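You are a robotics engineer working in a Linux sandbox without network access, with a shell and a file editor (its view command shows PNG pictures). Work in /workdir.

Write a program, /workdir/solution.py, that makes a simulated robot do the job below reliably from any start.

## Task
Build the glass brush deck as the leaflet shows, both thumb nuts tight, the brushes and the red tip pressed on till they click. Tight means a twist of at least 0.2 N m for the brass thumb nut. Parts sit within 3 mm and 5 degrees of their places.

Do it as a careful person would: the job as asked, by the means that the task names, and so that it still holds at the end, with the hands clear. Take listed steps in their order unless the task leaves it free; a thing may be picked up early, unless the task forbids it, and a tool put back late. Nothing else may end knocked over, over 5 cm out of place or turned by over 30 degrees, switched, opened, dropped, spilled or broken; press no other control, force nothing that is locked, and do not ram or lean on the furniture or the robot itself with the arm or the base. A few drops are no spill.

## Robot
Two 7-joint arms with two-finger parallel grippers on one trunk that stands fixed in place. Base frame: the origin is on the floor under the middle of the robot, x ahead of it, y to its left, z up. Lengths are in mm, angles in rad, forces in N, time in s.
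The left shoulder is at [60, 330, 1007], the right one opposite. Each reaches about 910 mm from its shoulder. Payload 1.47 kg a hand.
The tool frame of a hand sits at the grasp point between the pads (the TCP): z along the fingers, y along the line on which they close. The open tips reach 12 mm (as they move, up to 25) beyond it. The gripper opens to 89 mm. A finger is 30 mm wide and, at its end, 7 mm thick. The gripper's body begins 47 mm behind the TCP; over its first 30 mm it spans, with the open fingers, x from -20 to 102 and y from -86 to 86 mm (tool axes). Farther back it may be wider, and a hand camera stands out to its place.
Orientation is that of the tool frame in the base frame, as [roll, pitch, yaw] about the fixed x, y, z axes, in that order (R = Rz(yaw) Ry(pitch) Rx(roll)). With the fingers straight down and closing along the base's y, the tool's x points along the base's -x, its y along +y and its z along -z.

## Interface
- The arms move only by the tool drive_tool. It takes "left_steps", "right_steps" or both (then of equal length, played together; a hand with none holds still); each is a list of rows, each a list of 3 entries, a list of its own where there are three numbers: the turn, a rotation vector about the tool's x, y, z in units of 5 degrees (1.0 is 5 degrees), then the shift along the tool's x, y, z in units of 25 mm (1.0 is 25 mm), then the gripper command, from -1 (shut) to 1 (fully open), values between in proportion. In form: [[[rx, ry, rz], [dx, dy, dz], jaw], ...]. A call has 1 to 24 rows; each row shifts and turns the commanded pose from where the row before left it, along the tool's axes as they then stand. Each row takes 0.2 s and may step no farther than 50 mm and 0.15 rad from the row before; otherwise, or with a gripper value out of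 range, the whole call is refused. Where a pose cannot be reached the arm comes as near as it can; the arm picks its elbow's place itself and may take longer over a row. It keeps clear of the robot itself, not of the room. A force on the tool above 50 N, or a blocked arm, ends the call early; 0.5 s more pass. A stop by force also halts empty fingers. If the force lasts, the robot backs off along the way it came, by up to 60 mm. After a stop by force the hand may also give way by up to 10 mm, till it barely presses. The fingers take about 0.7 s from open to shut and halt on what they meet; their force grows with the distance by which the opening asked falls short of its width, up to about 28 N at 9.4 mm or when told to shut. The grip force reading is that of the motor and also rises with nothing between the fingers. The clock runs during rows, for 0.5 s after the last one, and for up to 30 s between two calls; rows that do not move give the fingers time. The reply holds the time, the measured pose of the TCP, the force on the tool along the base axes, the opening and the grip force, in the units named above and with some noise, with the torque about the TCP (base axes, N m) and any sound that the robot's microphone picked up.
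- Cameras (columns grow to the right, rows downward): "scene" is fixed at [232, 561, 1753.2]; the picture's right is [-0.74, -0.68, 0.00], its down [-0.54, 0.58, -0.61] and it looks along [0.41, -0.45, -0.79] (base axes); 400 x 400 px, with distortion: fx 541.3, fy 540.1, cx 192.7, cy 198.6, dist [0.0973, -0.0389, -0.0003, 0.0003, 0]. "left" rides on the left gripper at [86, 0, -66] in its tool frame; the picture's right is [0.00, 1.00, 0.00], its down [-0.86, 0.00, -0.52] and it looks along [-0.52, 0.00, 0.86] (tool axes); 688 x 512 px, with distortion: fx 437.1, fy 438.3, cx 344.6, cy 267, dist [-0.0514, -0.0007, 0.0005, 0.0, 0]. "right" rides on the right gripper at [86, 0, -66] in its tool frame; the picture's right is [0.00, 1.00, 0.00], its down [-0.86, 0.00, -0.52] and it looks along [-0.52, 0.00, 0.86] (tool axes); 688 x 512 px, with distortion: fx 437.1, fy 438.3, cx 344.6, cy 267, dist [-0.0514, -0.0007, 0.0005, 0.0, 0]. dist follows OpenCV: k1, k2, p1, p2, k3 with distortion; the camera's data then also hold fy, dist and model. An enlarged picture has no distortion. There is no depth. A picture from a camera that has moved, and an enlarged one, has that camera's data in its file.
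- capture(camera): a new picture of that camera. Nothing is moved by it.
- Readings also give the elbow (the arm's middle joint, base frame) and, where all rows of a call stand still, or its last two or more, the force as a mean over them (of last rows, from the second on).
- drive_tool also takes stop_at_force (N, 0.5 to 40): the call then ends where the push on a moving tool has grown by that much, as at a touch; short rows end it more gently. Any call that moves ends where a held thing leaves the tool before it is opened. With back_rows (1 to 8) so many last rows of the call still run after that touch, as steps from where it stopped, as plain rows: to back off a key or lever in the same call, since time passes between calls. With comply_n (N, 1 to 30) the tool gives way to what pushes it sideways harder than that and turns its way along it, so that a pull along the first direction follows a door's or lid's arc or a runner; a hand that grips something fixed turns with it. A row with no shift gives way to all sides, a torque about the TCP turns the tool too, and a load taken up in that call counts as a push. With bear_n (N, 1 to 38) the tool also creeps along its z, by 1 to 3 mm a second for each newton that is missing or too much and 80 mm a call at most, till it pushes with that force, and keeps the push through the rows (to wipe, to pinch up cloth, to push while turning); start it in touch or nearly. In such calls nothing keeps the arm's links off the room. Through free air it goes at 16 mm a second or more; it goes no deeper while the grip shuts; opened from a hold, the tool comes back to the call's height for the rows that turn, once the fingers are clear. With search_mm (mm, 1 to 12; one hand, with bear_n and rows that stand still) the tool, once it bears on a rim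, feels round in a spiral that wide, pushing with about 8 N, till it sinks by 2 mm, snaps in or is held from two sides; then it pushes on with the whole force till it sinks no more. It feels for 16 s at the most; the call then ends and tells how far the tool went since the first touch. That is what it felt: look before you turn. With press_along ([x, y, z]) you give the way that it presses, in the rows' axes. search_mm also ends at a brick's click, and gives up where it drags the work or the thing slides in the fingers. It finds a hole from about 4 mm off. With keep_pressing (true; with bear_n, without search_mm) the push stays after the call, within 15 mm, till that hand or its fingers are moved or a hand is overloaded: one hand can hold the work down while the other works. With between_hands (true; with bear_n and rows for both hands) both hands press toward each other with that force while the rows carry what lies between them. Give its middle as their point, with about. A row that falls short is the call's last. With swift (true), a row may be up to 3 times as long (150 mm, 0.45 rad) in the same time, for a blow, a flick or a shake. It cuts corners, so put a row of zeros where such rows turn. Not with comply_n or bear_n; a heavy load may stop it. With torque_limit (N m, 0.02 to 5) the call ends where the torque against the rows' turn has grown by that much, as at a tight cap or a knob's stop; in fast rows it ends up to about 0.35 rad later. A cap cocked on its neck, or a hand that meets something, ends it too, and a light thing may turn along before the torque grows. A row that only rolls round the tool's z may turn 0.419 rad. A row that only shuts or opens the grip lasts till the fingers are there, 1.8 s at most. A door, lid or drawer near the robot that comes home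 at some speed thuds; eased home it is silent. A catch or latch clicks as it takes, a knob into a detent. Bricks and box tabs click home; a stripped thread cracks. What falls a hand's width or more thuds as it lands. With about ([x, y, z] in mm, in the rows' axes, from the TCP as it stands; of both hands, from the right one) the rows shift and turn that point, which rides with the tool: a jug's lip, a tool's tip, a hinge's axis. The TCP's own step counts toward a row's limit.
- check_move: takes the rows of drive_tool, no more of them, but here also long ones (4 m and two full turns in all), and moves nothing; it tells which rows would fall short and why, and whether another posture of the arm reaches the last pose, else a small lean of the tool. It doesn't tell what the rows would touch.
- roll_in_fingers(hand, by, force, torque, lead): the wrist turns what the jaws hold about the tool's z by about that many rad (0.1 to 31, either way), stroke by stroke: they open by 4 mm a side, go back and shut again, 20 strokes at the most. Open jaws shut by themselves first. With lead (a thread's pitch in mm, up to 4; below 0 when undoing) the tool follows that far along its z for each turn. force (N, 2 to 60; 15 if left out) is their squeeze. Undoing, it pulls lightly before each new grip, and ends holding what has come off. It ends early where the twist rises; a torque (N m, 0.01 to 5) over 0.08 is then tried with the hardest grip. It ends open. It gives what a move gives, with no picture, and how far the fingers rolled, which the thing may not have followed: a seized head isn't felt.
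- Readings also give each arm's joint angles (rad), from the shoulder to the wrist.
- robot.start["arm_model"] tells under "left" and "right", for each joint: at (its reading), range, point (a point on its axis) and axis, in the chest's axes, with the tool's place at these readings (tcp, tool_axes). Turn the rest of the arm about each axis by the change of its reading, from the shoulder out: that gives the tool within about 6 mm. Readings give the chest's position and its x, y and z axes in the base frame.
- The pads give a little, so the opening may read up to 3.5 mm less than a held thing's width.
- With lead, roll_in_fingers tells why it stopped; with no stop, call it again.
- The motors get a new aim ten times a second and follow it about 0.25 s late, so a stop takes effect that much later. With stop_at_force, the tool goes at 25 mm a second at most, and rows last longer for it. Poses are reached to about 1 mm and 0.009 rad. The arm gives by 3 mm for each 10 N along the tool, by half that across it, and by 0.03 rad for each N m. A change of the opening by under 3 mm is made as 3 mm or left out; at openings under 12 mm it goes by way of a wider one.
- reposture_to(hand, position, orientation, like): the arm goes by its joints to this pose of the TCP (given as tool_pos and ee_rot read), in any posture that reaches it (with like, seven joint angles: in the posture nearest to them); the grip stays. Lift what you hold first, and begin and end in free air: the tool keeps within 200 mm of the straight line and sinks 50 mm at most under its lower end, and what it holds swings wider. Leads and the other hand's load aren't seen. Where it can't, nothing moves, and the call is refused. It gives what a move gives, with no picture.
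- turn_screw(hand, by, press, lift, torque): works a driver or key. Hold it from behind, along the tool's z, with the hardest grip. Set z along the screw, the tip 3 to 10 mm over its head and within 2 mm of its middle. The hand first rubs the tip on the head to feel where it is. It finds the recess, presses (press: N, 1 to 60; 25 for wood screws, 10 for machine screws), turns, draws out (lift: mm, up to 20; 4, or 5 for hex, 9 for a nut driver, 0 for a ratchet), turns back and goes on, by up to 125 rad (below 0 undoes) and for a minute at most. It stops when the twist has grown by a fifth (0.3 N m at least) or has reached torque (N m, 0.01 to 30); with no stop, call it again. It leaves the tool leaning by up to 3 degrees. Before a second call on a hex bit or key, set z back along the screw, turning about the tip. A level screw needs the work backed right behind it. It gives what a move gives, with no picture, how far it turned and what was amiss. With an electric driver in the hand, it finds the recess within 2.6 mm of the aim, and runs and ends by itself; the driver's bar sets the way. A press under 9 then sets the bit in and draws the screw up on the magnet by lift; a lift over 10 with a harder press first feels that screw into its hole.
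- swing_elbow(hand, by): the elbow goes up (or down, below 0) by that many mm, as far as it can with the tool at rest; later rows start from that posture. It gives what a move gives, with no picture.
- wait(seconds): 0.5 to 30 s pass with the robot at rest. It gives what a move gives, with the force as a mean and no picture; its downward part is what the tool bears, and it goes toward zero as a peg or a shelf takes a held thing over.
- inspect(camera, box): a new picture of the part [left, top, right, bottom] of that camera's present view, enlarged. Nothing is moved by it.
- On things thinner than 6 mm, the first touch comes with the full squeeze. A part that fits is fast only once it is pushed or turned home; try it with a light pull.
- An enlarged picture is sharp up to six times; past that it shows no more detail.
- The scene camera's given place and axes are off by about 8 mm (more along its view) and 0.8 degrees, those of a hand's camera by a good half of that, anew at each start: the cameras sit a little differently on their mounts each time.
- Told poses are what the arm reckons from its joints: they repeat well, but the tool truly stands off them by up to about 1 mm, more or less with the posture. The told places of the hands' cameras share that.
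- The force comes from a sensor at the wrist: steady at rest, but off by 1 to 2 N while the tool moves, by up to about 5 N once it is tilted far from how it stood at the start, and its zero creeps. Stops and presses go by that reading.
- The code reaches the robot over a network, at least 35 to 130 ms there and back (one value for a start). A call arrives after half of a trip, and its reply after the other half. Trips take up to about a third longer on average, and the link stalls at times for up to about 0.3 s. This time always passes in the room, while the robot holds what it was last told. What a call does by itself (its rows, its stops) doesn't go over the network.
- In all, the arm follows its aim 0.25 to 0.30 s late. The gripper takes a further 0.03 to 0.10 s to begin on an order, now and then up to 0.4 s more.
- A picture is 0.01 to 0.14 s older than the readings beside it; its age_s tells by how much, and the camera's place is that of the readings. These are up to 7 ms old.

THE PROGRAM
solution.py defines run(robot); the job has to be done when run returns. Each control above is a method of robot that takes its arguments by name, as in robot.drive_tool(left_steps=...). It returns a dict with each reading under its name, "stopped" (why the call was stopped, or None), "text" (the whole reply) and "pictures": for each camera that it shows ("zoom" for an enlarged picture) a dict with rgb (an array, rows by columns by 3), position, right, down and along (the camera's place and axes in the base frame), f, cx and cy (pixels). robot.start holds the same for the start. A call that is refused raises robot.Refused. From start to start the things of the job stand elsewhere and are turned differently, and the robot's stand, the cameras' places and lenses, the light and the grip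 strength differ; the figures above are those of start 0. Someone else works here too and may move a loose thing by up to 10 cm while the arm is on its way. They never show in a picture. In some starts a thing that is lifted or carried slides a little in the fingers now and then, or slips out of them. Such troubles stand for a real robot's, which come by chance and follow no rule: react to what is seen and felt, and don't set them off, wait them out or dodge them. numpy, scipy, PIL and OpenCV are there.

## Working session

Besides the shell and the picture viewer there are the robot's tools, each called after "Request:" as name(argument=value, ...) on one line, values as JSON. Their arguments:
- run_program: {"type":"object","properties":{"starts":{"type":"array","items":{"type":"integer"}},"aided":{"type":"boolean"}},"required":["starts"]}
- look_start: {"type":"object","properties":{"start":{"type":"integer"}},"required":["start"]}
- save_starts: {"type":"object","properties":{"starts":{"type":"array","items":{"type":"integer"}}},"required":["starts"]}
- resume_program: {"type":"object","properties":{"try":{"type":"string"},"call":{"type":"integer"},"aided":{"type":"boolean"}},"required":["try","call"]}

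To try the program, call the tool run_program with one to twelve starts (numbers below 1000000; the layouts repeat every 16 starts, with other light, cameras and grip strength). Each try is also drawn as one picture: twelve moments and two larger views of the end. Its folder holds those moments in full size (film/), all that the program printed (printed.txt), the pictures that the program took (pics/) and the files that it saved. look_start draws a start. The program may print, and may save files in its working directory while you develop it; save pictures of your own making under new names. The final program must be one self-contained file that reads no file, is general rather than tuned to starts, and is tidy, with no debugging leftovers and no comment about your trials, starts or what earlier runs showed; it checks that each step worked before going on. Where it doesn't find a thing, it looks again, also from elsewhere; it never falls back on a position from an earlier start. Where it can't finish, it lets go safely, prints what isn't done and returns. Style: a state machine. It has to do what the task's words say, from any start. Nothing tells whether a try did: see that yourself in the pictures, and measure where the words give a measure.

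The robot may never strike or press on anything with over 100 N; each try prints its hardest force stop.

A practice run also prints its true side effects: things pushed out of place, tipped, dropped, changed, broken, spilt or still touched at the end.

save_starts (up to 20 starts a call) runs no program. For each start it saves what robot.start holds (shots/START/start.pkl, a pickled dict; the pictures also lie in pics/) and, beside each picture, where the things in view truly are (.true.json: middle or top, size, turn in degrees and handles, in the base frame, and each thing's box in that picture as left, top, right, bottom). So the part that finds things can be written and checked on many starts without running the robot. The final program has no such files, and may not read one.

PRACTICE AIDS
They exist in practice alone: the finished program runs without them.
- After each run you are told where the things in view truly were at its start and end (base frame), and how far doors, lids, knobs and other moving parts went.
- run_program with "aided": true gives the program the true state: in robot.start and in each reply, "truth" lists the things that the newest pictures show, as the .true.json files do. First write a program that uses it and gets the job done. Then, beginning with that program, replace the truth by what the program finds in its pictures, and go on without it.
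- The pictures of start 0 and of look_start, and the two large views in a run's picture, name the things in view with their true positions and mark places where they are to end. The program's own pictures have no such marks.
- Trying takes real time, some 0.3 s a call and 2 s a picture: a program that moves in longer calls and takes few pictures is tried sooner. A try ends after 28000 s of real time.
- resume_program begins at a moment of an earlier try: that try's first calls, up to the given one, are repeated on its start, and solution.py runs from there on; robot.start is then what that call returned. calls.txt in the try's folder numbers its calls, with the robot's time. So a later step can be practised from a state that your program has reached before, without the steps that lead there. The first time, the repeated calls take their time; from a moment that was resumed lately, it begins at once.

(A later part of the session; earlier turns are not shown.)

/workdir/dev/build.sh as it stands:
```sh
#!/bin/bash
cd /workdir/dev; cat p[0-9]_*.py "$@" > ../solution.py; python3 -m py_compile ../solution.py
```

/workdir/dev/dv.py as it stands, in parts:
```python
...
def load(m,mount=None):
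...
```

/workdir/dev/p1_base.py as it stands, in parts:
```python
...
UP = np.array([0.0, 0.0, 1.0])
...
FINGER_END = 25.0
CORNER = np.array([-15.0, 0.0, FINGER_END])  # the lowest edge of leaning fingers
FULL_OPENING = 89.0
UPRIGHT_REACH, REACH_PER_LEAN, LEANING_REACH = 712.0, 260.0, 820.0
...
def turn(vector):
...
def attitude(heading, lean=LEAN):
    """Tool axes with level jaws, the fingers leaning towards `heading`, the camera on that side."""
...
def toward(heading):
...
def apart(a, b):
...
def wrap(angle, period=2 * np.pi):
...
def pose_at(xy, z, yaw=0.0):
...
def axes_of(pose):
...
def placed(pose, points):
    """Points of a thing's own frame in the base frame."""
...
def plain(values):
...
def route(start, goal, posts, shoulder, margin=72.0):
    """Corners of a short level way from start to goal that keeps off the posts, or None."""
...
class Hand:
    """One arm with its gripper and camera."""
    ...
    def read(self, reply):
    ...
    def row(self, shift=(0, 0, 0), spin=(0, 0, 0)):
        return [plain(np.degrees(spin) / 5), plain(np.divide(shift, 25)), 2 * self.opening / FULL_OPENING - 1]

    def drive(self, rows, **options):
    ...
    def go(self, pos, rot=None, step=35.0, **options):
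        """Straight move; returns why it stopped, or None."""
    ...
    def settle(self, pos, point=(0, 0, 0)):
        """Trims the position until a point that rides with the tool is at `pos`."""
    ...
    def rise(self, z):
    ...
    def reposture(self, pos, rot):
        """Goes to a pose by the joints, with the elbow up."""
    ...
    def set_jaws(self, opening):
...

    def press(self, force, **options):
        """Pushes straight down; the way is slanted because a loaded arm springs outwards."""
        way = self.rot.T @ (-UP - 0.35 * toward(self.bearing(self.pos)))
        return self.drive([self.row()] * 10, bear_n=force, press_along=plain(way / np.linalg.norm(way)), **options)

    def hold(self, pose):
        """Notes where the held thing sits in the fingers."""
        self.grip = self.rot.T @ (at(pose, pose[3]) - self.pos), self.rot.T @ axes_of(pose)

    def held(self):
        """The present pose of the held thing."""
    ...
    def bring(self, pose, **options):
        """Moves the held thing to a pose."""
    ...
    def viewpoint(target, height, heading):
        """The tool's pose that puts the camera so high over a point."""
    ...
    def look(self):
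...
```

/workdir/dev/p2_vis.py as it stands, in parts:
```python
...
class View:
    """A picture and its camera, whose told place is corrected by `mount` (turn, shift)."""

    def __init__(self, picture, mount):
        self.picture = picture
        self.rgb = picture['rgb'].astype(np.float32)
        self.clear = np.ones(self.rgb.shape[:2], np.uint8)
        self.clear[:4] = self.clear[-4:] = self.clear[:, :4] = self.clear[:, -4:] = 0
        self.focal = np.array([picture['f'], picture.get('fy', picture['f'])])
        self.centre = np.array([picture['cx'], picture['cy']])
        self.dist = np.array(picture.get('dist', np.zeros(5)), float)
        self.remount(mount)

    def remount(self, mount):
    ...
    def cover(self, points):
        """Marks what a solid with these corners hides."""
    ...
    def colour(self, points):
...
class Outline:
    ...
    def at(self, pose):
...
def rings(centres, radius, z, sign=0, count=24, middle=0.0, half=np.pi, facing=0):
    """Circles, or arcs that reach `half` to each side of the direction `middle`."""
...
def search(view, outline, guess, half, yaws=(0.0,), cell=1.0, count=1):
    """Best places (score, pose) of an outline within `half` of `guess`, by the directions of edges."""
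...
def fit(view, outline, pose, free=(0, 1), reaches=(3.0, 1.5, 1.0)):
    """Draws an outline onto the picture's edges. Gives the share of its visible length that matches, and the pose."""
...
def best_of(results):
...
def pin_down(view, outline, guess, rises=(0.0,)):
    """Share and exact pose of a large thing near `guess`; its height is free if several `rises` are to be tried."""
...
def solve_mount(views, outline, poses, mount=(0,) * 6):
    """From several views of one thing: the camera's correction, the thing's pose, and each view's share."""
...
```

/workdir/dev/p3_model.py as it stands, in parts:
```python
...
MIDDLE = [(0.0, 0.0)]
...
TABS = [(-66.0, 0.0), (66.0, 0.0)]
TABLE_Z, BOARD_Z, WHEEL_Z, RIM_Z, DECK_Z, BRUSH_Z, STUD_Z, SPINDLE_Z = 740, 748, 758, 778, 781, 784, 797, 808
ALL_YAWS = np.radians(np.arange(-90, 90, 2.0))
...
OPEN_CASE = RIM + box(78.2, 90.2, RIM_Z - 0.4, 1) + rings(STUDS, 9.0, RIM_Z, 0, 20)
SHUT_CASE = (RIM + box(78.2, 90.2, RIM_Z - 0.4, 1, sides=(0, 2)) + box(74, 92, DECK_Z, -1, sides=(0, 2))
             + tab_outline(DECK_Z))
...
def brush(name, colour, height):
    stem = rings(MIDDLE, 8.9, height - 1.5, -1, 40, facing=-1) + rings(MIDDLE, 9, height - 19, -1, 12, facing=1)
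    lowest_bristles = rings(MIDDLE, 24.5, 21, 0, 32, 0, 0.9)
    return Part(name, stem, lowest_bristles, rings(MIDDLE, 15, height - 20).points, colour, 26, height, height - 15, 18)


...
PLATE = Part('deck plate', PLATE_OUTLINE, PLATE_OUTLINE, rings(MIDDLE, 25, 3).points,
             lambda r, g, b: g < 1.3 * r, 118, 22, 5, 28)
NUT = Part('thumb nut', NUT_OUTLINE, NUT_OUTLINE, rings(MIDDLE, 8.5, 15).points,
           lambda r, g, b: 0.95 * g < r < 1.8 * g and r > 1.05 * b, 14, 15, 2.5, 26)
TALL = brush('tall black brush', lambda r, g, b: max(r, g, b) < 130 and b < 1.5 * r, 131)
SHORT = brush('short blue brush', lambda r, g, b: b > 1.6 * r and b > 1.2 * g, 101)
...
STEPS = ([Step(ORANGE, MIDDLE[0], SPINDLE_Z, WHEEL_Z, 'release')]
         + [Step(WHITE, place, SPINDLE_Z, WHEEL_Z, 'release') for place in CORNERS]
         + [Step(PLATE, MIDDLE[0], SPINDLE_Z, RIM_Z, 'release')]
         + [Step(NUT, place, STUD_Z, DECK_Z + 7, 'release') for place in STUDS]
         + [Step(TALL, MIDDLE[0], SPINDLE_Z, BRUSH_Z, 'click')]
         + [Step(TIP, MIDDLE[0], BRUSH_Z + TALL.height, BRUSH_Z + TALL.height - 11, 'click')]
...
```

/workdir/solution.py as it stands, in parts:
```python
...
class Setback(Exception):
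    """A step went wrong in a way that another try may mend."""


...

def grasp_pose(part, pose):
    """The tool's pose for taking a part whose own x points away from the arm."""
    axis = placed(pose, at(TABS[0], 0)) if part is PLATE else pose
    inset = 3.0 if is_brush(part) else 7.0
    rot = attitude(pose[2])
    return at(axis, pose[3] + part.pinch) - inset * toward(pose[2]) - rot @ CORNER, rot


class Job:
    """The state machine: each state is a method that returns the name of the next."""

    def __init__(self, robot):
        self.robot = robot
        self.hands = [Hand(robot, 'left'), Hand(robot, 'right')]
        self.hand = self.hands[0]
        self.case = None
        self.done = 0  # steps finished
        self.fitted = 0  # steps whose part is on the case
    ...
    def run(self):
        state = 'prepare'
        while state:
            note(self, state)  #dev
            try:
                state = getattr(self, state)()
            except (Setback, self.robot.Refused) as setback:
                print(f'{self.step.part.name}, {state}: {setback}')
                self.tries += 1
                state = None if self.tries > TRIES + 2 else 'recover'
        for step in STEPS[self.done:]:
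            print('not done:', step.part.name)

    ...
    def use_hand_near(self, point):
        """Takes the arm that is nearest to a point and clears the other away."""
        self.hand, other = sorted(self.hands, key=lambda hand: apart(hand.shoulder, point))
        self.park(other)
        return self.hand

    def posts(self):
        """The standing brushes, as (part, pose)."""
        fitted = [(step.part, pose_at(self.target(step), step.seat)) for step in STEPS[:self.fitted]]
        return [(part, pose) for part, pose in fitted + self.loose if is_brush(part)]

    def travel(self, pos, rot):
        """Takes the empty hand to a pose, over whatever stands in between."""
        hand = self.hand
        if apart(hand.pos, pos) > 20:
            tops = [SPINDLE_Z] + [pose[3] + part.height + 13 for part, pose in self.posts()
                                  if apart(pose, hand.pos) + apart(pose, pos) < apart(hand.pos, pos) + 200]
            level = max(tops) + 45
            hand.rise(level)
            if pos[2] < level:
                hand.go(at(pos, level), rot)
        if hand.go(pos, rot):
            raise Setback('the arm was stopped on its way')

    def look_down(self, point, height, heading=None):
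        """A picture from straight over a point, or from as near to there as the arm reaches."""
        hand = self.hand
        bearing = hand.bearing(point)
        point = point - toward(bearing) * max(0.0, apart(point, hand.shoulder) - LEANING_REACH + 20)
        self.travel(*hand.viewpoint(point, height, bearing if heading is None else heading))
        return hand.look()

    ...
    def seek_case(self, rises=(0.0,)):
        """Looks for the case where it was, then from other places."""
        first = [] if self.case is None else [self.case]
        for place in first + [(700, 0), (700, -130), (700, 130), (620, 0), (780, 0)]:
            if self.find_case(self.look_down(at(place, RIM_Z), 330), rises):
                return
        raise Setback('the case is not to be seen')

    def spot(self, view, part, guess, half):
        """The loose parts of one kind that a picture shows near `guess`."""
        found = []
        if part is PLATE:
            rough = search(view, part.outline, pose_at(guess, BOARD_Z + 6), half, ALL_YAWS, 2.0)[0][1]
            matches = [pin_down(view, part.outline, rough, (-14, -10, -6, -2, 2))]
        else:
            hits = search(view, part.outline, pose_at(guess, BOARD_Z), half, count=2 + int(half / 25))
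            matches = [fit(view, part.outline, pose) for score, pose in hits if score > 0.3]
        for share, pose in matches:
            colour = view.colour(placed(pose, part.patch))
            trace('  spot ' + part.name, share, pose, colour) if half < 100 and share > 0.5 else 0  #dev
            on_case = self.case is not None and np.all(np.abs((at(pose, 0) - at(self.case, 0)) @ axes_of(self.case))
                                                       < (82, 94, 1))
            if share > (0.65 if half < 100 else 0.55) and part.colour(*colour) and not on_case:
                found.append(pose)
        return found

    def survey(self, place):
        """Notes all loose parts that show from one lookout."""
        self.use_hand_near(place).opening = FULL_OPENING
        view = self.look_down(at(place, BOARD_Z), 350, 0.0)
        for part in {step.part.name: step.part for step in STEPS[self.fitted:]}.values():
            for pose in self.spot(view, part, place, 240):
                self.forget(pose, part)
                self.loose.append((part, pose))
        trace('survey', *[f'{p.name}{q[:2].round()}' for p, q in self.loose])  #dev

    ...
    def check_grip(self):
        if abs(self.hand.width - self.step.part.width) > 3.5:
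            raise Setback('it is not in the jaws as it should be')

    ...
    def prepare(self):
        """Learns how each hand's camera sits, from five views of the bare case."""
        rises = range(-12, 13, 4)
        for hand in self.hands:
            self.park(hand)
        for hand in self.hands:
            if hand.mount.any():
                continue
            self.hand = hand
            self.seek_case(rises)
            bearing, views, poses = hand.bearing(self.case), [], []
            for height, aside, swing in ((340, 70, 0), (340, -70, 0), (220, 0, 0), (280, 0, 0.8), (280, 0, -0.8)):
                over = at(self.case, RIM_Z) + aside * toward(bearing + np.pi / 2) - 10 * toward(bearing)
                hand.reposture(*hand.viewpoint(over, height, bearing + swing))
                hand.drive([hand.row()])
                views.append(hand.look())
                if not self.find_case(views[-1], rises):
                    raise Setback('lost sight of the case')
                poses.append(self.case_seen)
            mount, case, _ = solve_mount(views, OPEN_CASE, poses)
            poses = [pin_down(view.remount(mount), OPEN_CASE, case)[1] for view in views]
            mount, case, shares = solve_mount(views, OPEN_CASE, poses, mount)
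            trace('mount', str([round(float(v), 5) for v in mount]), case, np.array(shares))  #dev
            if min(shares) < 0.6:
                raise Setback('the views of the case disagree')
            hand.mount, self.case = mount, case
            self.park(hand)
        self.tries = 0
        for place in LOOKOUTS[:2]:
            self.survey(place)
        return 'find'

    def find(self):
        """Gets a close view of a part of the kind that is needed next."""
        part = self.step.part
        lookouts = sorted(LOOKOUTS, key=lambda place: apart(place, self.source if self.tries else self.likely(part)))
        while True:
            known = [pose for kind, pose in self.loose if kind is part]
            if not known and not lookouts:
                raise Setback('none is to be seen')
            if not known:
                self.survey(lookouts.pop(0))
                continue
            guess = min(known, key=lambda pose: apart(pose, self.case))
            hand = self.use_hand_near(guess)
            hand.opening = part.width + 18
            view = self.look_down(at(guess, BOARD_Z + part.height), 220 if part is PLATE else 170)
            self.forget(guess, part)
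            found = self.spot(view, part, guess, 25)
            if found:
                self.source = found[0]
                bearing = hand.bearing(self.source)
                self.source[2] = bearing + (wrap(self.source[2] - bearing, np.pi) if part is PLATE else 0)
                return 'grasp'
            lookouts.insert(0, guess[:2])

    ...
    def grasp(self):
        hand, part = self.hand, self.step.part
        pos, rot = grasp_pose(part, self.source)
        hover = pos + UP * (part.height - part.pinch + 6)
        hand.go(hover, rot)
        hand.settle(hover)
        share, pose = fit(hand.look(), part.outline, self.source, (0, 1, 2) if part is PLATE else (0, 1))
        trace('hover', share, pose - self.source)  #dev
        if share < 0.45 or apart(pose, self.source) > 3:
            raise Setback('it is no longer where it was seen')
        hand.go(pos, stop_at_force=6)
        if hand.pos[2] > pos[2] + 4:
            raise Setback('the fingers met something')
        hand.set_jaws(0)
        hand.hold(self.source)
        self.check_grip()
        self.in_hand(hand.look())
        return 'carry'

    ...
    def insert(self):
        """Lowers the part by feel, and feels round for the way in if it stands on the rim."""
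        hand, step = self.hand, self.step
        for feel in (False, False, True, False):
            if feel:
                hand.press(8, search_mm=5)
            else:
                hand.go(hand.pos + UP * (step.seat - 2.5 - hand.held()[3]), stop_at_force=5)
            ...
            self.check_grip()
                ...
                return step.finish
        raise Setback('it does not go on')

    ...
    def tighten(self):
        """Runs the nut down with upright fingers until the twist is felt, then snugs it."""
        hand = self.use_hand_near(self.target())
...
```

View /workdir/dev/a.png

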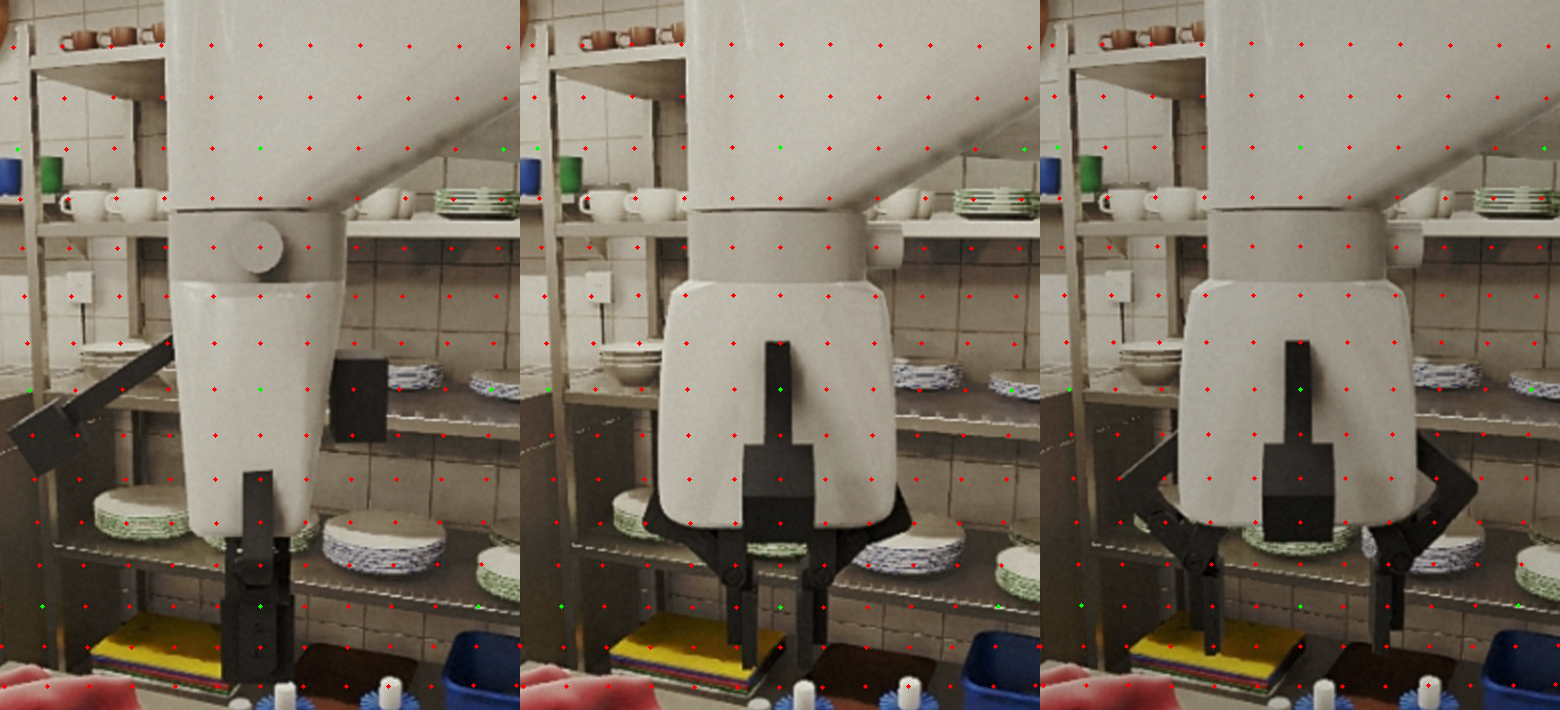

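```bash
cd /workdir/dev; mkdir -p old/v1; cp p?_*.py x_dev.py old/v1/
python3 - <<'EOF'
import re
s=open('p1_base.py').read()
s=s.replace('''        return [plain(np.degrees(spin) / 5), plain(np.divide(shift, 25)), 2 * self.opening / FULL_OPENING - 1]
''','''        jaw = float(np.clip(2 * self.opening / FULL_OPENING - 1, -1, 1))
        return [plain(np.degrees(spin) / 5), plain(np.divide(shift, 25)), jaw]
''')
a=s.index('    def press(self, force'); b=s.index('    def hold(self, pose)')
s=s[:a]+'''    def downward(self):
        """The way to push, in the tool's axes: slanted, because a loaded arm springs outwards."""
        way = self.rot.T @ (-UP - 0.3 * toward(self.bearing(self.pos)))
        return way / np.linalg.norm(way)

    def press(self, force, **options):
        self.drive([self.row()] * 10, bear_n=force, press_along=plain(self.downward()), **options)

    def ease(self):
        """Takes a push off again; the arm springs by about a millimetre for each newton."""
        for _ in range(5):
            if self.force[2] > 3:
                self.drive([self.row(-self.downward() * min(self.force[2], 25))] + [self.row()] * 3)

    def tug(self):
        """Pulls lightly and tells whether the held thing stays down."""
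        height, pull = self.pos[2], max(self.force[2], 0) + 4
        self.drive([self.row(-self.downward() * pull)] + [self.row()] * 3)
        fast = self.pos[2] - height < 1.5
        self.drive([self.row(self.downward() * 4)] + [self.row()] * 3)
        return fast

'''+s[b:]
open('p1_base.py','w').write(s)
s=open('p3_model.py').read()
s=s.replace("lambda r, g, b: 0.95 * g < r < 1.8 * g and r > 1.05 * b","lambda r, g, b: 0.8 * g < r < 1.8 * g and r > 0.85 * b")
open('p3_model.py','w').write(s)
EOF
cat > p4_job.py <<'EOF'
# ---------------------------------------------------------------- the job

LOOKOUTS = [(630, 290), (630, -290), (760, 290), (760, -290), (630, 100), (630, -100), (760, 100), (760, -100),
            (630, 480), (630, -480), (760, 480), (760, -480)]
CLEAR_Z = 1005.0  # a tool at this height passes over everything of the kit
TRIES = 6


class Setback(Exception):
    """A step went wrong in a way that another try may mend."""


def is_brush(part):
    return part is TALL or part is SHORT


def solid(pose, radius, low, high):
    return placed(pose, (rings(MIDDLE, radius, low) + rings(MIDDLE, radius, high)).points)


def grasp_pose(part, pose):
    """The tool's pose for taking a part whose own x points away from the arm."""
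    axis = placed(pose, at(TABS[0], 0)) if part is PLATE else pose
    inset = 3.0 if is_brush(part) else 7.0
    rot = attitude(pose[2])
    return at(axis, pose[3] + part.pinch) - inset * toward(pose[2]) - rot @ CORNER, rot


class Job:
    """The state machine: each state is a method that returns the name of the next."""

    def __init__(self, robot):
        self.robot = robot
        self.state = 'prepare'
        self.hands = [Hand(robot, 'left'), Hand(robot, 'right')]
        self.hand = self.hands[0]
        self.case = None
        self.done = 0  # steps finished
        self.fitted = 0  # steps whose part is on the case
        self.setbacks = 0  # in the present step
        self.loose = []  # (part, pose) of what was seen lying about
        self.source = pose_at(LOOKOUTS[0], BOARD_Z)  # where the part in work lay

    def run(self):
        while self.state:
            note(self)  #dev
            try:
                self.state = getattr(self, self.state)()
            except (Setback, self.robot.Refused) as setback:
                print(f'{self.step.part.name}, {self.state}: {setback}')
                trace('SETBACK', setback)  #dev
                self.setbacks += 1
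                self.state = 'recover' if self.setbacks < TRIES else 'finish' if self.setbacks < TRIES + 2 else None
        for step in STEPS[self.done:]:
            print('not done:', step.part.name)

    @property
    def step(self):
        return STEPS[min(self.done, len(STEPS) - 1)]

    def target(self, step=None):
        return placed(self.case, at((step or self.step).place, 0))[:2]

    # ---- moving about

    def park(self, hand):
        if not hand.parked:
            hand.rise(CLEAR_Z)
            hand.reposture([520, hand.shoulder[1], 1020], attitude(0))
            hand.parked = True

    def use_hand_near(self, point):
        """Takes the arm that is nearest to a point and clears the other away."""
        self.hand, other = sorted(self.hands, key=lambda hand: apart(hand.shoulder, point))
        self.park(other)
        return self.hand

    def posts(self):
        """The standing brushes, as (part, pose)."""
        fitted = [(step.part, pose_at(self.target(step), step.seat)) for step in STEPS[:self.fitted]]
        return [(part, pose) for part, pose in fitted + self.loose if is_brush(part)]

    def travel(self, pos, rot):
        """Takes the empty hand to a pose, over whatever stands in between."""
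        hand = self.hand
        if apart(hand.pos, pos) > 20:
            tops = [SPINDLE_Z] + [pose[3] + part.height + 13 for part, pose in self.posts()
                                  if apart(pose, hand.pos) + apart(pose, pos) < apart(hand.pos, pos) + 200]
            level = max(tops) + 45
            hand.rise(level)
            if pos[2] < level:
                hand.go(at(pos, level), rot)
        if hand.go(pos, rot):
            raise Setback('the arm was stopped on its way')

    def look_down(self, point, height, heading=None):
        """A picture from straight over a point, or from as near to there as the arm reaches."""
        hand = self.hand
        bearing = hand.bearing(point)
        point = point - toward(bearing) * max(0.0, apart(point, hand.shoulder) - LEANING_REACH + 20)
        self.travel(*hand.viewpoint(point, height, bearing if heading is None else heading))
        return hand.look()

    def convey(self, goal):
        """Takes the held part over a pose, low and round the standing brushes."""
        hand, step = self.hand, self.step
        posts = [pose for _, pose in self.posts() if apart(pose, goal) > 1]
        level = max(step.entry, SPINDLE_Z) + 14
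        way = route(hand.held(), goal, posts, hand.shoulder)
        if way is None:
            way, level = [goal], max(pose[3] + part.height for part, pose in self.posts()) + 25
        hand.go(hand.pos + UP * (level - hand.held()[3]), step=25)
        for corner in way:
            self.check_grip()
            hand.bring(pose_at(corner, level, goal[2] if apart(corner, goal) < 1 else hand.held()[2]), step=25)
        self.check_grip()

    def hover(self, pose):
        """Puts the held part exactly at a pose."""
        self.hand.bring(pose)
        self.hand.settle(at(pose, pose[3]), self.hand.grip[0])
        self.check_grip()

    def lower(self, seat, leeway):
        """Lowers the held part by feel, feeling round if it stands on a rim; tells whether it got down."""
        hand = self.hand
        for feel in (False, False, True, False):
            if feel:
                hand.press(8, search_mm=5)
            else:
                hand.go(hand.pos + UP * (seat - 2.5 - hand.held()[3]), stop_at_force=5)
            trace('lower', hand.held(), seat, hand.force)  #dev
            self.check_grip()
            if hand.held()[3] < seat + leeway:
                return True
        return False

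    def let_go(self):
        hand = self.hand
        hand.ease()
        hand.set_jaws(max(hand.width, self.step.part.width) + 16)
        hand.grip = None
        hand.rise(hand.pos[2] + 60)

    def put_back(self):
        """Sets what the hand still holds down where it lay, and frees the hand."""
        hand = self.hand
        if hand.grip and self.grip_is_good():
            hand.ease()
            self.convey(self.source)
            self.hover(pose_at(self.source, self.source[3] + 20, self.source[2]))
            self.lower(self.source[3], 6)
        self.let_go()

    # ---- finding things

    def find_case(self, view, rises=(0.0,)):
        """Measures the case in a picture; gives its pose as seen, or None."""
        shut = any(step.part is PLATE for step in STEPS[:self.fitted])
        outline, least = (SHUT_CASE, 0.45) if shut else (OPEN_CASE, 0.6)
        for part, pose in self.posts():
            view.cover(solid(pose, part.radius + 2, 15, part.height - 15))
            view.cover(solid(pose, 15, 0, part.height + 13 * (part is TALL)))
        share, pose = (0.0, None) if self.case is None else pin_down(view, outline, self.case, rises)
        if share < least:
            rough = search(view, outline, pose_at(view.pos, 0), 170, ALL_YAWS, 2.0)[0][1]
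            share, pose = pin_down(view, outline, rough, rises)
        trace('case', share, pose)  #dev
        if share < least:
            return None
        yaw = 0.0 if self.case is None else self.case[2]
        pose[2] = yaw + wrap(pose[2] - yaw, np.pi)
        self.case = pose_at(pose, 0, pose[2])
        return pose

    def seek_case(self, rises=(0.0,)):
        """Looks for the case where it was, then from other places."""
        first = [] if self.case is None else [self.case]
        for place in first + [(700, 0), (700, -130), (700, 130), (620, 0), (780, 0)]:
            if self.find_case(self.look_down(at(place, RIM_Z), 330), rises) is not None:
                return
        raise Setback('the case is not to be seen')

    def on_case(self, point):
        return bool(np.all(np.abs((at(point, 0) - at(self.case, 0)) @ axes_of(self.case)) < (82, 94, 1)))

    def spot(self, view, part, guess, half):
        """The loose parts of one kind that a picture shows near `guess`."""
        if part is PLATE:
            rough = search(view, part.outline, pose_at(guess, BOARD_Z + 6), half, ALL_YAWS, 2.0)[0][1]
            matches = [pin_down(view, part.outline, rough, (-14, -10, -6, -2, 2))]
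        else:
            hits = search(view, part.outline, pose_at(guess, BOARD_Z - 2), half, count=2 + int(half / 25))
            matches = [fit_standing(view, part, pose) for score, pose in hits if score > 0.3]
        for share, pose in matches:  #dev
            trace('  spot ' + part.name, share, pose, view.colour(placed(pose, part.patch))) if half < 100 and share > 0.5 else 0  #dev
        return [pose for share, pose in matches
                if share > 0.6 and part.colour(*view.colour(placed(pose, part.patch))) and not self.on_case(pose)]

    def survey(self, place):
        """Notes all loose parts that show from one lookout."""
        self.use_hand_near(place).opening = FULL_OPENING
        view = self.look_down(at(place, BOARD_Z), 350, 0.0)
        for part in {step.part.name: step.part for step in STEPS[self.fitted:]}.values():
            for pose in self.spot(view, part, place, 240):
                self.forget(part, pose)
                self.loose.append((part, pose))
        trace('survey', *[f'{p.name.split()[-2]}{q[[0, 1, 3]].round()}' for p, q in self.loose])  #dev

    def forget(self, part, pose):
        self.loose = [(p, q) for p, q in self.loose if p is not part or apart(q, pose) > part.radius + 5]

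    def pick_out(self, guess):
        """Measures the part in work from close by; tells whether it is where it was noted."""
        part, hand = self.step.part, self.use_hand_near(guess)
        hand.opening = part.width + 18
        view = self.look_down(at(guess, BOARD_Z + part.height), 220 if part is PLATE else 170)
        self.forget(part, guess)
        found = self.spot(view, part, guess, 25)
        if found:
            self.source = found[0]
            bearing = hand.bearing(self.source)
            self.source[2] = bearing + (wrap(self.source[2] - bearing, np.pi) if part is PLATE else 0)
        return bool(found)

    def measure_grip(self, view):
        """Corrects where the part sits in the jaws, if it can be made out there."""
        hand, part = self.hand, self.step.part
        pose = hand.held()
        free = range(6) if part is PLATE else (0, 1)
        share, seen = fit(view, part.in_hand, pose, free)
        if share < 0.6:
            starts = [np.r_[shift * toward(pose[2])[:2], 0, drop, 0, 0] for shift in (-8, -4, 4, 8) for drop in (0, -4)]
            share, seen = best_of([(share + 0.05, seen)] + [fit(view, part.in_hand, pose + s, free) for s in starts])
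        trace('in hand', share, seen - pose, hand.width)  #dev
        if share > 0.5:
            hand.hold(seen)

    def grip_is_good(self):
        return abs(self.hand.width - self.step.part.width) < 3.5

    def check_grip(self):
        if not self.grip_is_good():
            raise Setback('it is not in the jaws as it should be')

    def seen_in_place(self, seat):
        """The pose of the part in work if it is seen at its place on the case, else None."""
        part = self.step.part
        for height in (170, 230):
            view = self.look_down(at(self.target(), seat + part.height), height + 50 * (part is PLATE))
            uncovered = View(view.picture, self.hand.mount, view.clear.copy())
            self.find_case(view)
            share, pose = fit(uncovered, part.outline, pose_at(self.target(), seat, self.case[2]), (0, 1, 3))
            trace('in place', share, pose[:2] - self.target(), pose[3] - seat)  #dev
            if share > 0.5 and apart(pose, self.target()) < 3.5 and abs(pose[3] - seat) < 5:
                return pose
        return None

    def over_target(self, z):
        """The pose for the held part over its place, with the gripper's links turned clear of the tall brush."""
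        target = self.target()
        yaw = self.case[2] if self.step.part is PLATE else self.hand.bearing(target)
        if self.step.part is SHORT:
            off = wrap(np.arctan2(self.case[1] - target[1], self.case[0] - target[0]) - yaw)
            if 1.7 < abs(off) < 2.5:
                yaw += off - np.sign(off) * (1.7 if abs(off) < 2.25 else 2.5)
        return pose_at(target, z, yaw)

    # ---- states

    def prepare(self):
        """Learns how each hand's camera sits, from five views of the bare case."""
        rises = range(-12, 13, 4)
        for hand in self.hands:
            self.park(hand)
        for hand in [hand for hand in self.hands if not hand.mount.any()]:
            self.hand = hand
            self.seek_case(rises)
            bearing, views, poses = hand.bearing(self.case), [], []
            for height, aside, swing in ((340, 70, 0), (340, -70, 0), (220, 0, 0), (280, 0, 0.8), (280, 0, -0.8)):
                over = at(self.case, RIM_Z) + aside * toward(bearing + np.pi / 2) - 10 * toward(bearing)
                hand.reposture(*hand.viewpoint(over, height, bearing + swing))
                hand.drive([hand.row()])
                views.append(hand.look())
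                poses.append(self.find_case(views[-1], rises))
                if poses[-1] is None:
                    raise Setback('lost sight of the case')
            mount, case, _ = solve_mount(views, OPEN_CASE, poses)
            poses = [pin_down(view.remount(mount), OPEN_CASE, case)[1] for view in views]
            mount, case, shares = solve_mount(views, OPEN_CASE, poses, mount)
            trace('mount', str([round(float(v), 5) for v in mount]), case, np.array(shares))  #dev
            if min(shares) < 0.6:
                raise Setback('the views of the case disagree')
            hand.mount, self.case = mount, case
            self.park(hand)
        self.setbacks = 0
        for place in LOOKOUTS[:2]:
            self.survey(place)
        return 'find'

    def find(self):
        """Gets a close view of a part of the kind that is needed next."""
        part, tried = self.step.part, []
        lookouts = sorted(LOOKOUTS, key=lambda place: apart(place, self.source))
        while True:
            known = [pose for kind, pose in self.loose if kind is part and all(apart(pose, t) > 10 for t in tried)]
            if known:
                tried.append(min(known, key=lambda pose: apart(pose, self.case)))
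                if self.pick_out(tried[-1]):
                    return 'grasp'
                self.survey(tried[-1])
            elif lookouts:
                self.survey(lookouts.pop(0))
            else:
                raise Setback('none is to be seen')

    def grasp(self):
        hand, part = self.hand, self.step.part
        pos, rot = grasp_pose(part, self.source)
        above = pos + UP * (part.height - part.pinch + 6)
        hand.go(above, rot)
        hand.settle(above)
        share, pose = fit(hand.look(), part.outline, self.source, (0, 1, 2) if part is PLATE else (0, 1))
        trace('hover', share, pose - self.source)  #dev
        if share < 0.45 or apart(pose, self.source) > 3:
            raise Setback('it is no longer where it was seen')
        hand.go(pos, stop_at_force=6)
        if hand.pos[2] > pos[2] + 4:
            raise Setback('the fingers met something')
        hand.set_jaws(0)
        self.check_grip()
        hand.hold(self.source)
        hand.sounds = ''
        self.measure_grip(hand.look())
        return 'click' if self.fitted > self.done else 'carry'

    def carry(self):
        """Brings the part over its place, measuring both the part in the jaws and the case below."""
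        hand, step = self.hand, self.step
        for _ in range(3):
            self.convey(self.over_target(step.entry))
            view = hand.look()
            self.measure_grip(view)
            if step.part is not PLATE:
                view.cover(solid(hand.held(), step.part.radius + 1, 0, 0.85 * step.part.height))
                self.find_case(view)
            if apart(hand.held(), self.target()) < 15:
                return 'insert'
        raise Setback('the case does not stay put')

    def insert(self):
        step = self.step
        self.hover(self.over_target(step.entry + 4))
        if not self.lower(step.seat, min(0.45 * (step.entry - step.seat), 8)):
            raise Setback('it does not go on')
        return step.finish

    def click(self):
        hand = self.hand
        for force in (16, 24, 33):
            if 'snap' not in hand.sounds:
                hand.press(force)
                trace('press', force, hand.held(), hand.force, hand.sounds)  #dev
        hand.ease()
        trace('eased', hand.held(), hand.force)  #dev
        if 'snap' not in hand.sounds and not hand.tug():
            self.fitted = self.done
            raise Setback('it does not click')
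        return 'release'

    def release(self):
        self.let_go()
        self.fitted = self.done + 1
        if self.seen_in_place(self.step.seat) is None:
            self.fitted = self.done
            raise Setback('it is not seen in its place')
        return 'tighten' if self.step.part is NUT else 'advance'

    def tighten(self):
        """Runs the nut down with upright fingers until the twist is felt, then snugs it."""
        hand = self.use_hand_near(self.target())
        hand.opening = NUT.width + 12
        view = self.look_down(at(self.target(), STUD_Z), 170)
        self.find_case(view)
        share, nut = fit(view, NUT.outline, pose_at(self.target(), self.step.seat))
        trace('nut', share, nut[:2] - self.target())  #dev
        bearing = hand.bearing(nut)
        lean = max(0.0, apart(nut, hand.shoulder) - UPRIGHT_REACH) / REACH_PER_LEAN
        rot = turn(lean * toward(bearing - np.pi / 2)) @ attitude(bearing + 1.7, 0)
        down = rot[:, 2] / -rot[2, 2]

        def tool_at(room):
            return at(nut, DECK_Z + 8) + down * (8 - room - 28 * lean) - rot[:, 2] * FINGER_END

        above = tool_at(95) - 25 * toward(bearing)
        hand.reposture(above, rot)
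        hand.go(tool_at(30), rot)
        hand.settle(tool_at(30))
        hand.go(tool_at(2.5), stop_at_force=6)
        tight = False
        for _ in range(24):
            tight = hand.roll(2.6, force=20, torque=0.28, lead=1.0)
            hand.go(hand.pos + down * (hand.pos[2] - tool_at(2.5)[2]), rot)
            if tight:
                trace('tight', lean, _, hand.pos)  #dev
                hand.roll(1.2, force=28, torque=0.5)
                break
        hand.go(hand.pos - down * 35)
        hand.go(above)
        hand.reposture(*hand.viewpoint(at(nut, STUD_Z), 210, bearing))
        if not tight or self.seen_in_place(DECK_Z) is None:
            raise Setback('the nut is not down tight')
        return 'advance'

    def advance(self):
        self.done, self.setbacks = self.done + 1, 0
        return 'find' if self.done < len(STEPS) else 'finish'

    def recover(self):
        """Frees the hand, sees how things stand, and takes the step up from there."""
        lost_at = self.hand.pos
        self.put_back()
        if not all(hand.mount.any() for hand in self.hands):
            return 'prepare'
        self.seek_case()
        if self.fitted > self.done and self.step.part is NUT:
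            return 'tighten'
        self.fitted = self.done
        self.survey(lost_at)
        return 'find'

    def finish(self):
        if self.done < len(STEPS):
            self.put_back()
        for hand in self.hands:
            self.park(hand)


def run(robot):
    Job(robot).run()
EOF
python3 - <<'EOF'
s=open('p1_base.py').read()
s=s.replace('''    def hold(self, pose):''','''    def roll(self, by, **options):
        """Turns what is between the jaws; tells whether the twist reached the torque asked for."""
        return 'torque asked for' in str(self.read(self.robot.roll_in_fingers(hand=self.side, by=by, **options)))

    def hold(self, pose):''')
open('p1_base.py','w').write(s)
s=open('p2_vis.py').read()
s=s.replace('''    def __init__(self, picture, mount):
        self.picture = picture
        self.rgb = picture['rgb'].astype(np.float32)
        self.clear = np.ones(self.rgb.shape[:2], np.uint8)
''','''    def __init__(self, picture, mount, clear=None):
        self.picture = picture
        self.rgb = picture['rgb'].astype(np.float32)
        self.clear = np.ones(self.rgb.shape[:2], np.uint8) if clear is None else clear
''')
open('p2_vis.py','w').write(s)
s=open('p4_job.py').read()
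s=s.replace('''def grasp_pose(part, pose):''','''def fit_standing(view, part, guess):
    """Share and pose of a round part that stands on the board or on the table."""
    pose = fit(view, part.outline, guess, (0, 1, 3))[1]
    level = BOARD_Z if pose[3] > (BOARD_Z + TABLE_Z) / 2 else TABLE_Z
    trace('   level', pose[3]) if view.pos[2] - part.height < 950 else 0  #dev
    return fit(view, part.outline, pose_at(pose, level))


def grasp_pose(part, pose):''')
open('p4_job.py','w').write(s)
EOF
cat > x_dev.py <<'EOF'


import pickle, time, copy
np.set_printoptions(suppress=True, precision=2, linewidth=200)
_log = open('log.txt', 'w')
_ctx = {'state': '', 'job': None, 'n': 0, 't': 0, 'views': [], 'snaps': {}}
_PARTS = {s.part.name: s.part for s in STEPS}
def trace(*a):
    s = ' '.join(f'{x:.2f}' if isinstance(x, (float, np.floating)) else str(x) for x in a)
    _log.write(f"{_ctx['t']:.0f} #{_ctx['n']} [{_ctx['job'].done if _ctx['job'] else ''}{_ctx['state']}] {s}\n"); _log.flush()
def note(job):
    _ctx['state'], _ctx['job'] = job.state, job
    snap = {k: v for k, v in vars(job).items() if k not in ('robot', 'hands', 'hand', 'loose')}
    snap['loose'] = [(p.name, q) for p, q in job.loose]; snap['hand'] = job.hands.index(job.hand)
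    snap['hands'] = [{k: v for k, v in vars(h).items() if k != 'robot'} for h in job.hands]
    _ctx['snaps'][_ctx['n']] = copy.deepcopy(snap)
    pickle.dump(_ctx['snaps'], open('snaps.pkl', 'wb'))
def restore(robot, folder, n):
    import glob
    snap = pickle.load(open(glob.glob(f'/workdir/runs/{folder}*')[0] + '/snaps.pkl', 'rb'))[n]
    job = Job.__new__(Job); fresh = None
    try: fresh = Job(robot)
    except KeyError: pass
    job = fresh or job
    job.robot = robot
    hands = []
    for d in snap.pop('hands'):
        h = Hand.__new__(Hand); vars(h).update(d); h.robot = robot; hands.append(h)
    job.hands, job.hand = hands, hands[snap.pop('hand')]
    job.loose = [(_PARTS[p], q) for p, q in snap.pop('loose')]
    vars(job).update(snap); _ctx['n'] = n; _ctx['job'] = job
    return job
def watch(hand, reply):
    _ctx['n'] += reply is not hand.robot.start; _ctx['t'] = reply['t']
    s = reply.get('stopped'); odd = {k: str(v)[:90] for k, v in reply.items() if 'reach' in k or (k == 'heard' and v != 'snap') or 'short' in k}
    if s and 'as much as was asked' not in s and 'torque asked' not in s: odd['stopped'] = s[:110]
    if odd: trace('!!', hand.side, hand.pos, hand.width, odd)
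def keep(hand, view):
    _ctx['n'] += 1; job = _ctx['job']
    _ctx['views'].append(dict(n=_ctx['n'], state=_ctx['state'], done=job.done, fitted=job.fitted, side=hand.side, mount=hand.mount, case=job.case, pos=hand.pos, rot=hand.rot,
                              width=hand.width, held=hand.held() if hand.grip else None, source=job.source))
    pickle.dump(_ctx['views'], open('views.pkl', 'wb'))
EOF
./build.sh x_dev.py
cat > t12.py <<'EOF'
from dv import *
import collections
res=collections.defaultdict(list)
for r in ['023_start0','023_start9']+[f'024_start{k}' for k in range(17,25)]:
    for m in views(r):
        part=STEPS[min(m['done'],13)].part
        if m['state']=='find' and part is not PLATE:
            v=load(m)
            if v.pos[2]-part.height>930: continue
            sc,pose=search(v,part.outline,pose_at(v.pos,BOARD_Z-2),25)[0]
            sh,p=fit(v,part.outline,pose,(0,1,3))
            if sh>0.5: res[part.name].append(p[3]-748)
for k,a in res.items(): print(k,len(a),np.round([np.mean(a),np.std(a),min(a),max(a)],1))
EOF
python3 t12.py
```

```text
orange wheel 10 [0.2 0.1 0.1 0.4]
white wheel 38 [0.5 0.2 0.1 0.9]
thumb nut 415 [ -0.3   0.9 -11.    0.3]
tall black brush 9 [-2.   0.6 -3.1 -1. ]
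red tip 9 [-0.2  0.4 -1.3  0.3]
short blue brush 36 [-0.9  0.6 -2.   1. ]
```

```bash
cd /workdir/dev; sed -i 's/goal\[2\] if apart(corner, goal) < 1 else hand.held()\[2\]/goal[2] if apart(corner, goal) < 1 else hand.bearing(corner)/' p4_job.py; sed -i 's/rings(MIDDLE, 8.9, height - 1.5/rings(MIDDLE, 8.82, height - 1.5/' p3_model.py; ./build.sh x_dev.py
```

```text
(no output)
```

Request:
run_program(starts=[18,19])

```text
start 18: the program ran to its end; ended at 966 s after 479 calls; force stops 0; side effects: none; picture: runs/029_start18/film.png
truly, at the start (base frame, mm): brush deck case middle [700.0, 24.0, 774.0], turned -88.0 degrees; orange drive wheel middle [664.0, 289.0, 758.0], turned -87.0 degrees; white drive wheel middle [659.0, 378.0, 758.0], turned -87.0 degrees; white drive wheel middle [668.0, 200.0, 758.0], turned -87.0 degrees; white drive wheel middle [585.0, 330.0, 758.0], turned -87.0 degrees; white drive wheel middle [589.0, 241.0, 758.0], turned -87.0 degrees; deck plate middle [783.0, 295.0, 767.0], turned -87.0 degrees; tall black glass brush middle [731.0, -267.0, 814.0], turned -88.0 degrees; short blue glass brush middle [649.0, -227.0, 799.0], turned -88.0 degrees; short blue glass brush middle [653.0, -315.0, 799.0], turned -88.0 degrees; short blue glass brush middle [656.0, -403.0, 799.0], turned -88.0 degrees; short blue glass brush middle [734.0, -357.0, 799.0], turned -88.0 degrees; red brush tip middle [573.0, -318.0, 760.0], turned -88.0 degrees; brass thumb nut middle [570.0, -248.0, 756.0], turned -88.0 degrees; brass thumb nut middle [576.0, -388.0, 756.0], turned -88.0 degrees
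truly, at the end (base frame, mm): brush deck case middle [699.0, 24.0, 774.0], turned -87.0 degrees; orange drive wheel middle [700.0, 23.0, 768.0], turned -108.0 degrees; white drive wheel middle [659.0, -21.0, 768.0], turned -121.0 degrees; white drive wheel middle [739.0, 67.0, 768.0], turned -95.0 degrees; white drive wheel middle [743.0, -16.0, 768.0], turned -114.0 degrees; white drive wheel middle [656.0, 63.0, 768.0], turned -101.0 degrees; deck plate middle [699.0, 24.0, 789.0], turned -87.0 degrees; tall black glass brush middle [699.0, 24.0, 849.0], turned -64.0 degrees; short blue glass brush middle [739.0, 67.0, 834.0], turned -68.0 degrees; short blue glass brush middle [655.0, 64.0, 834.0], turned -56.0 degrees; short blue glass brush middle [659.0, -20.0, 834.0], turned -53.0 degrees; short blue glass brush middle [743.0, -16.0, 834.0], turned -45.0 degrees; red brush tip middle [699.0, 24.0, 915.0], turned -60.0 degrees; brass thumb nut middle [703.0, -54.0, 789.0], turned -88.0 degrees; brass thumb nut middle [696.0, 102.0, 789.0], turned -75.0 degrees; brush board middle [711.0, -313.0, 753.0], turned -88.0 degrees
thumb nut, grasp: it is no longer where it was seen

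start 19: the program ran to its end; ended at 981 s after 477 calls; force stops 0; side effects: none; picture: runs/029_start19/film.png
truly, at the start (base frame, mm): brush deck case middle [693.0, -35.0, 774.0], turned -81.0 degrees; orange drive wheel middle [663.0, 280.0, 758.0], turned -96.0 degrees; white drive wheel middle [672.0, 369.0, 758.0], turned -96.0 degrees; white drive wheel middle [654.0, 192.0, 758.0], turned -96.0 degrees; white drive wheel middle [591.0, 333.0, 758.0], turned -96.0 degrees; white drive wheel middle [582.0, 244.0, 758.0], turned -96.0 degrees; deck plate middle [782.0, 268.0, 767.0], turned -96.0 degrees; tall black glass brush middle [735.0, -263.0, 814.0], turned -95.0 degrees; short blue glass brush middle [658.0, -213.0, 799.0], turned -95.0 degrees; short blue glass brush middle [651.0, -301.0, 799.0], turned -95.0 degrees; short blue glass brush middle [644.0, -389.0, 799.0], turned -95.0 degrees; short blue glass brush middle [727.0, -352.0, 799.0], turned -95.0 degrees; red brush tip middle [572.0, -295.0, 760.0], turned -95.0 degrees; brass thumb nut middle [577.0, -225.0, 756.0], turned -95.0 degrees; brass thumb nut middle [566.0, -364.0, 756.0], turned -95.0 degrees; drive wheel board middle [713.0, 275.0, 748.0], turned -96.0 degrees
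truly, at the end (base frame, mm): brush deck case middle [692.0, -35.0, 774.0], turned -81.0 degrees; orange drive wheel middle [693.0, -35.0, 768.0], turned -121.0 degrees; white drive wheel middle [657.0, -83.0, 768.0], turned -136.0 degrees; white drive wheel middle [728.0, 12.0, 768.0], turned -108.0 degrees; white drive wheel middle [740.0, -70.0, 768.0], turned -127.0 degrees; white drive wheel middle [644.0, 1.0, 768.0], turned -116.0 degrees; deck plate middle [692.0, -34.0, 789.0], turned -81.0 degrees; tall black glass brush middle [692.0, -35.0, 849.0], turned -76.0 degrees; short blue glass brush middle [727.0, 13.0, 834.0], turned -78.0 degrees; short blue glass brush middle [644.0, 0.0, 834.0], turned -68.0 degrees; short blue glass brush middle [657.0, -83.0, 834.0], turned -66.0 degrees; short blue glass brush middle [740.0, -70.0, 834.0], turned -47.0 degrees; red brush tip middle [692.0, -35.0, 915.0], turned -76.0 degrees; brass thumb nut middle [704.0, -112.0, 789.0], turned -122.0 degrees; brass thumb nut middle [680.0, 42.0, 789.0], turned -91.0 degrees; brush board middle [706.0, -306.0, 753.0], turned -95.0 degrees
```

```bash
cd /workdir/runs; grep -E "\[(9|12)(click|insert|release)\]" 029_start19/log.txt | cut -c1-150; grep -B3 -A12 SETBACK 029_start18/log.txt | cut -c1-230; grep -h "in place" 029*/log.txt | awk '{printf "%s %s %s; ", $3,$6,$NF}'
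```

```text
823 #358 [9insert] lower [693.69 -34.55   0.43 905.16  -0.     0.  ] 904 [0.7 0.1 1.3]
826 #359 [9click] press 16 [693.67 -34.42   0.43 903.98   0.01  -0.02] [ 1.25  0.4  12.42] snap
828 #361 [9click] eased [693.46 -34.59   0.43 903.96  -0.     0.  ] [-1.77 -0.75  1.46]
832 #365 [9release] case 0.74 [693.5  -34.56   0.14   0.     0.     0.  ]
832 #365 [9release] in place 1.00 [-0.12 -0.14] 1.79
930 #441 [12insert] lower [741.44 -69.23   0.8  784.5    0.     0.  ] 784 [0.7 0.1 4. ]
933 #442 [12click] press 16 [743.04 -69.38   0.8  784.19   0.    -0.02] [ 0.98  0.26 12.99] 
936 #443 [12click] press 24 [744.12 -68.66   0.8  783.     0.01  -0.03] [ 3.38  1.56 21.39] snap
939 #445 [12click] eased [741.59 -69.72   0.8  783.07  -0.01   0.  ] [ 1.68  0.43 -0.78]
945 #451 [12release] case 0.81 [693.78 -34.88   0.14   0.     0.     0.  ]
945 #451 [12release] in place 1.00 [-0.13 -0.  ] -0.23
229 #180 [6find]    level 748.07
229 #180 [6find]   spot thumb nut 1.00 [ 568.26 -249.26    0.    748.      0.      0.  ] [223.72 236.57 167.56]
230 #182 [6grasp] hover 0.00 [0. 0. 0. 0. 0. 0.]
230 #182 [6grasp] SETBACK it is no longer where it was seen
237 #187 [6recover] case 0.81 [698.9   21.81   0.04   0.     0.     0.  ]
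240 #189 [6recover] survey black[ 729. -268.  748.] blue[ 733. -358.  748.] blue[ 655. -404.  748.] thumb[ 613. -287.  748.] thumb[ 574. -389.  748.] red[ 571. -319.  748.] blue[ 651. -316.  748.] blue[ 647. -228.  748.]
245 #192 [6find]    level 748.40
245 #192 [6find]    level 752.67
245 #192 [6find]   spot thumb nut 1.00 [ 612.45 -286.89    0.    748.      0.      0.  ] [207.78 219.99 157.7 ]
247 #195 [6grasp] hover 0.98 [ 1.08 -0.    0.    0.    0.    0.  ]
250 #198 [6grasp] in hand 0.98 [ 4.14 -0.34  0.    0.    0.    0.  ] 26.70
258 #204 [6carry] in hand 0.80 [ 0.21 -0.09  0.    0.    0.    0.  ] 26.70
258 #204 [6carry] case 0.70 [698.75  23.47   0.04   0.     0.     0.  ]
260 #206 [6insert] lower [702.64 -55.46   0.4  787.1   -0.    -0.  ] 788 [ 0.4 -0.3  0.4]
264 #210 [6release] case 0.66 [698.55  23.83   0.04   0.     0.     0.  ]
264 #210 [6release] in place 0.98 [-0.05 -1.33] -1.42
[0release] 0.78 0.49; [1release] 0.81 0.76; [2release] 0.81 0.81; [3release] 0.78 0.90; [4release] 0.85 0.85; [5release] 0.75 0.72; [6release] 0.98 -1.42; [6tighten] 1.00 0.47; [7release] 0.98 -1.36; [7tighten] 0.98 -0.66; [8release] 1.00 -1.33; [9release] 1.00 1.80; [10release] 1.00 -0.47; [11release] 1.00 -0.32; [12release] 1.00 -0.69; [13release] 1.00 -0.34; [0release] 0.84 -0.04; [1release] 0.85 0.53; [2release] 0.88 0.41; [3release] 0.88 0.05; [4release] 0.89 0.32; [5release] 0.80 0.23; [6release] 0.96 -0.67; [6tighten] 1.00 0.14; [7release] 0.92 -1.28; [7tighten] 1.00 0.40; [8release] 1.00 -1.36; [9release] 1.00 1.79; [10release] 1.00 -0.29; [11release] 1.00 -0.18; [12release] 1.00 -0.23; [13release] 1.00 -0.02; 
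```

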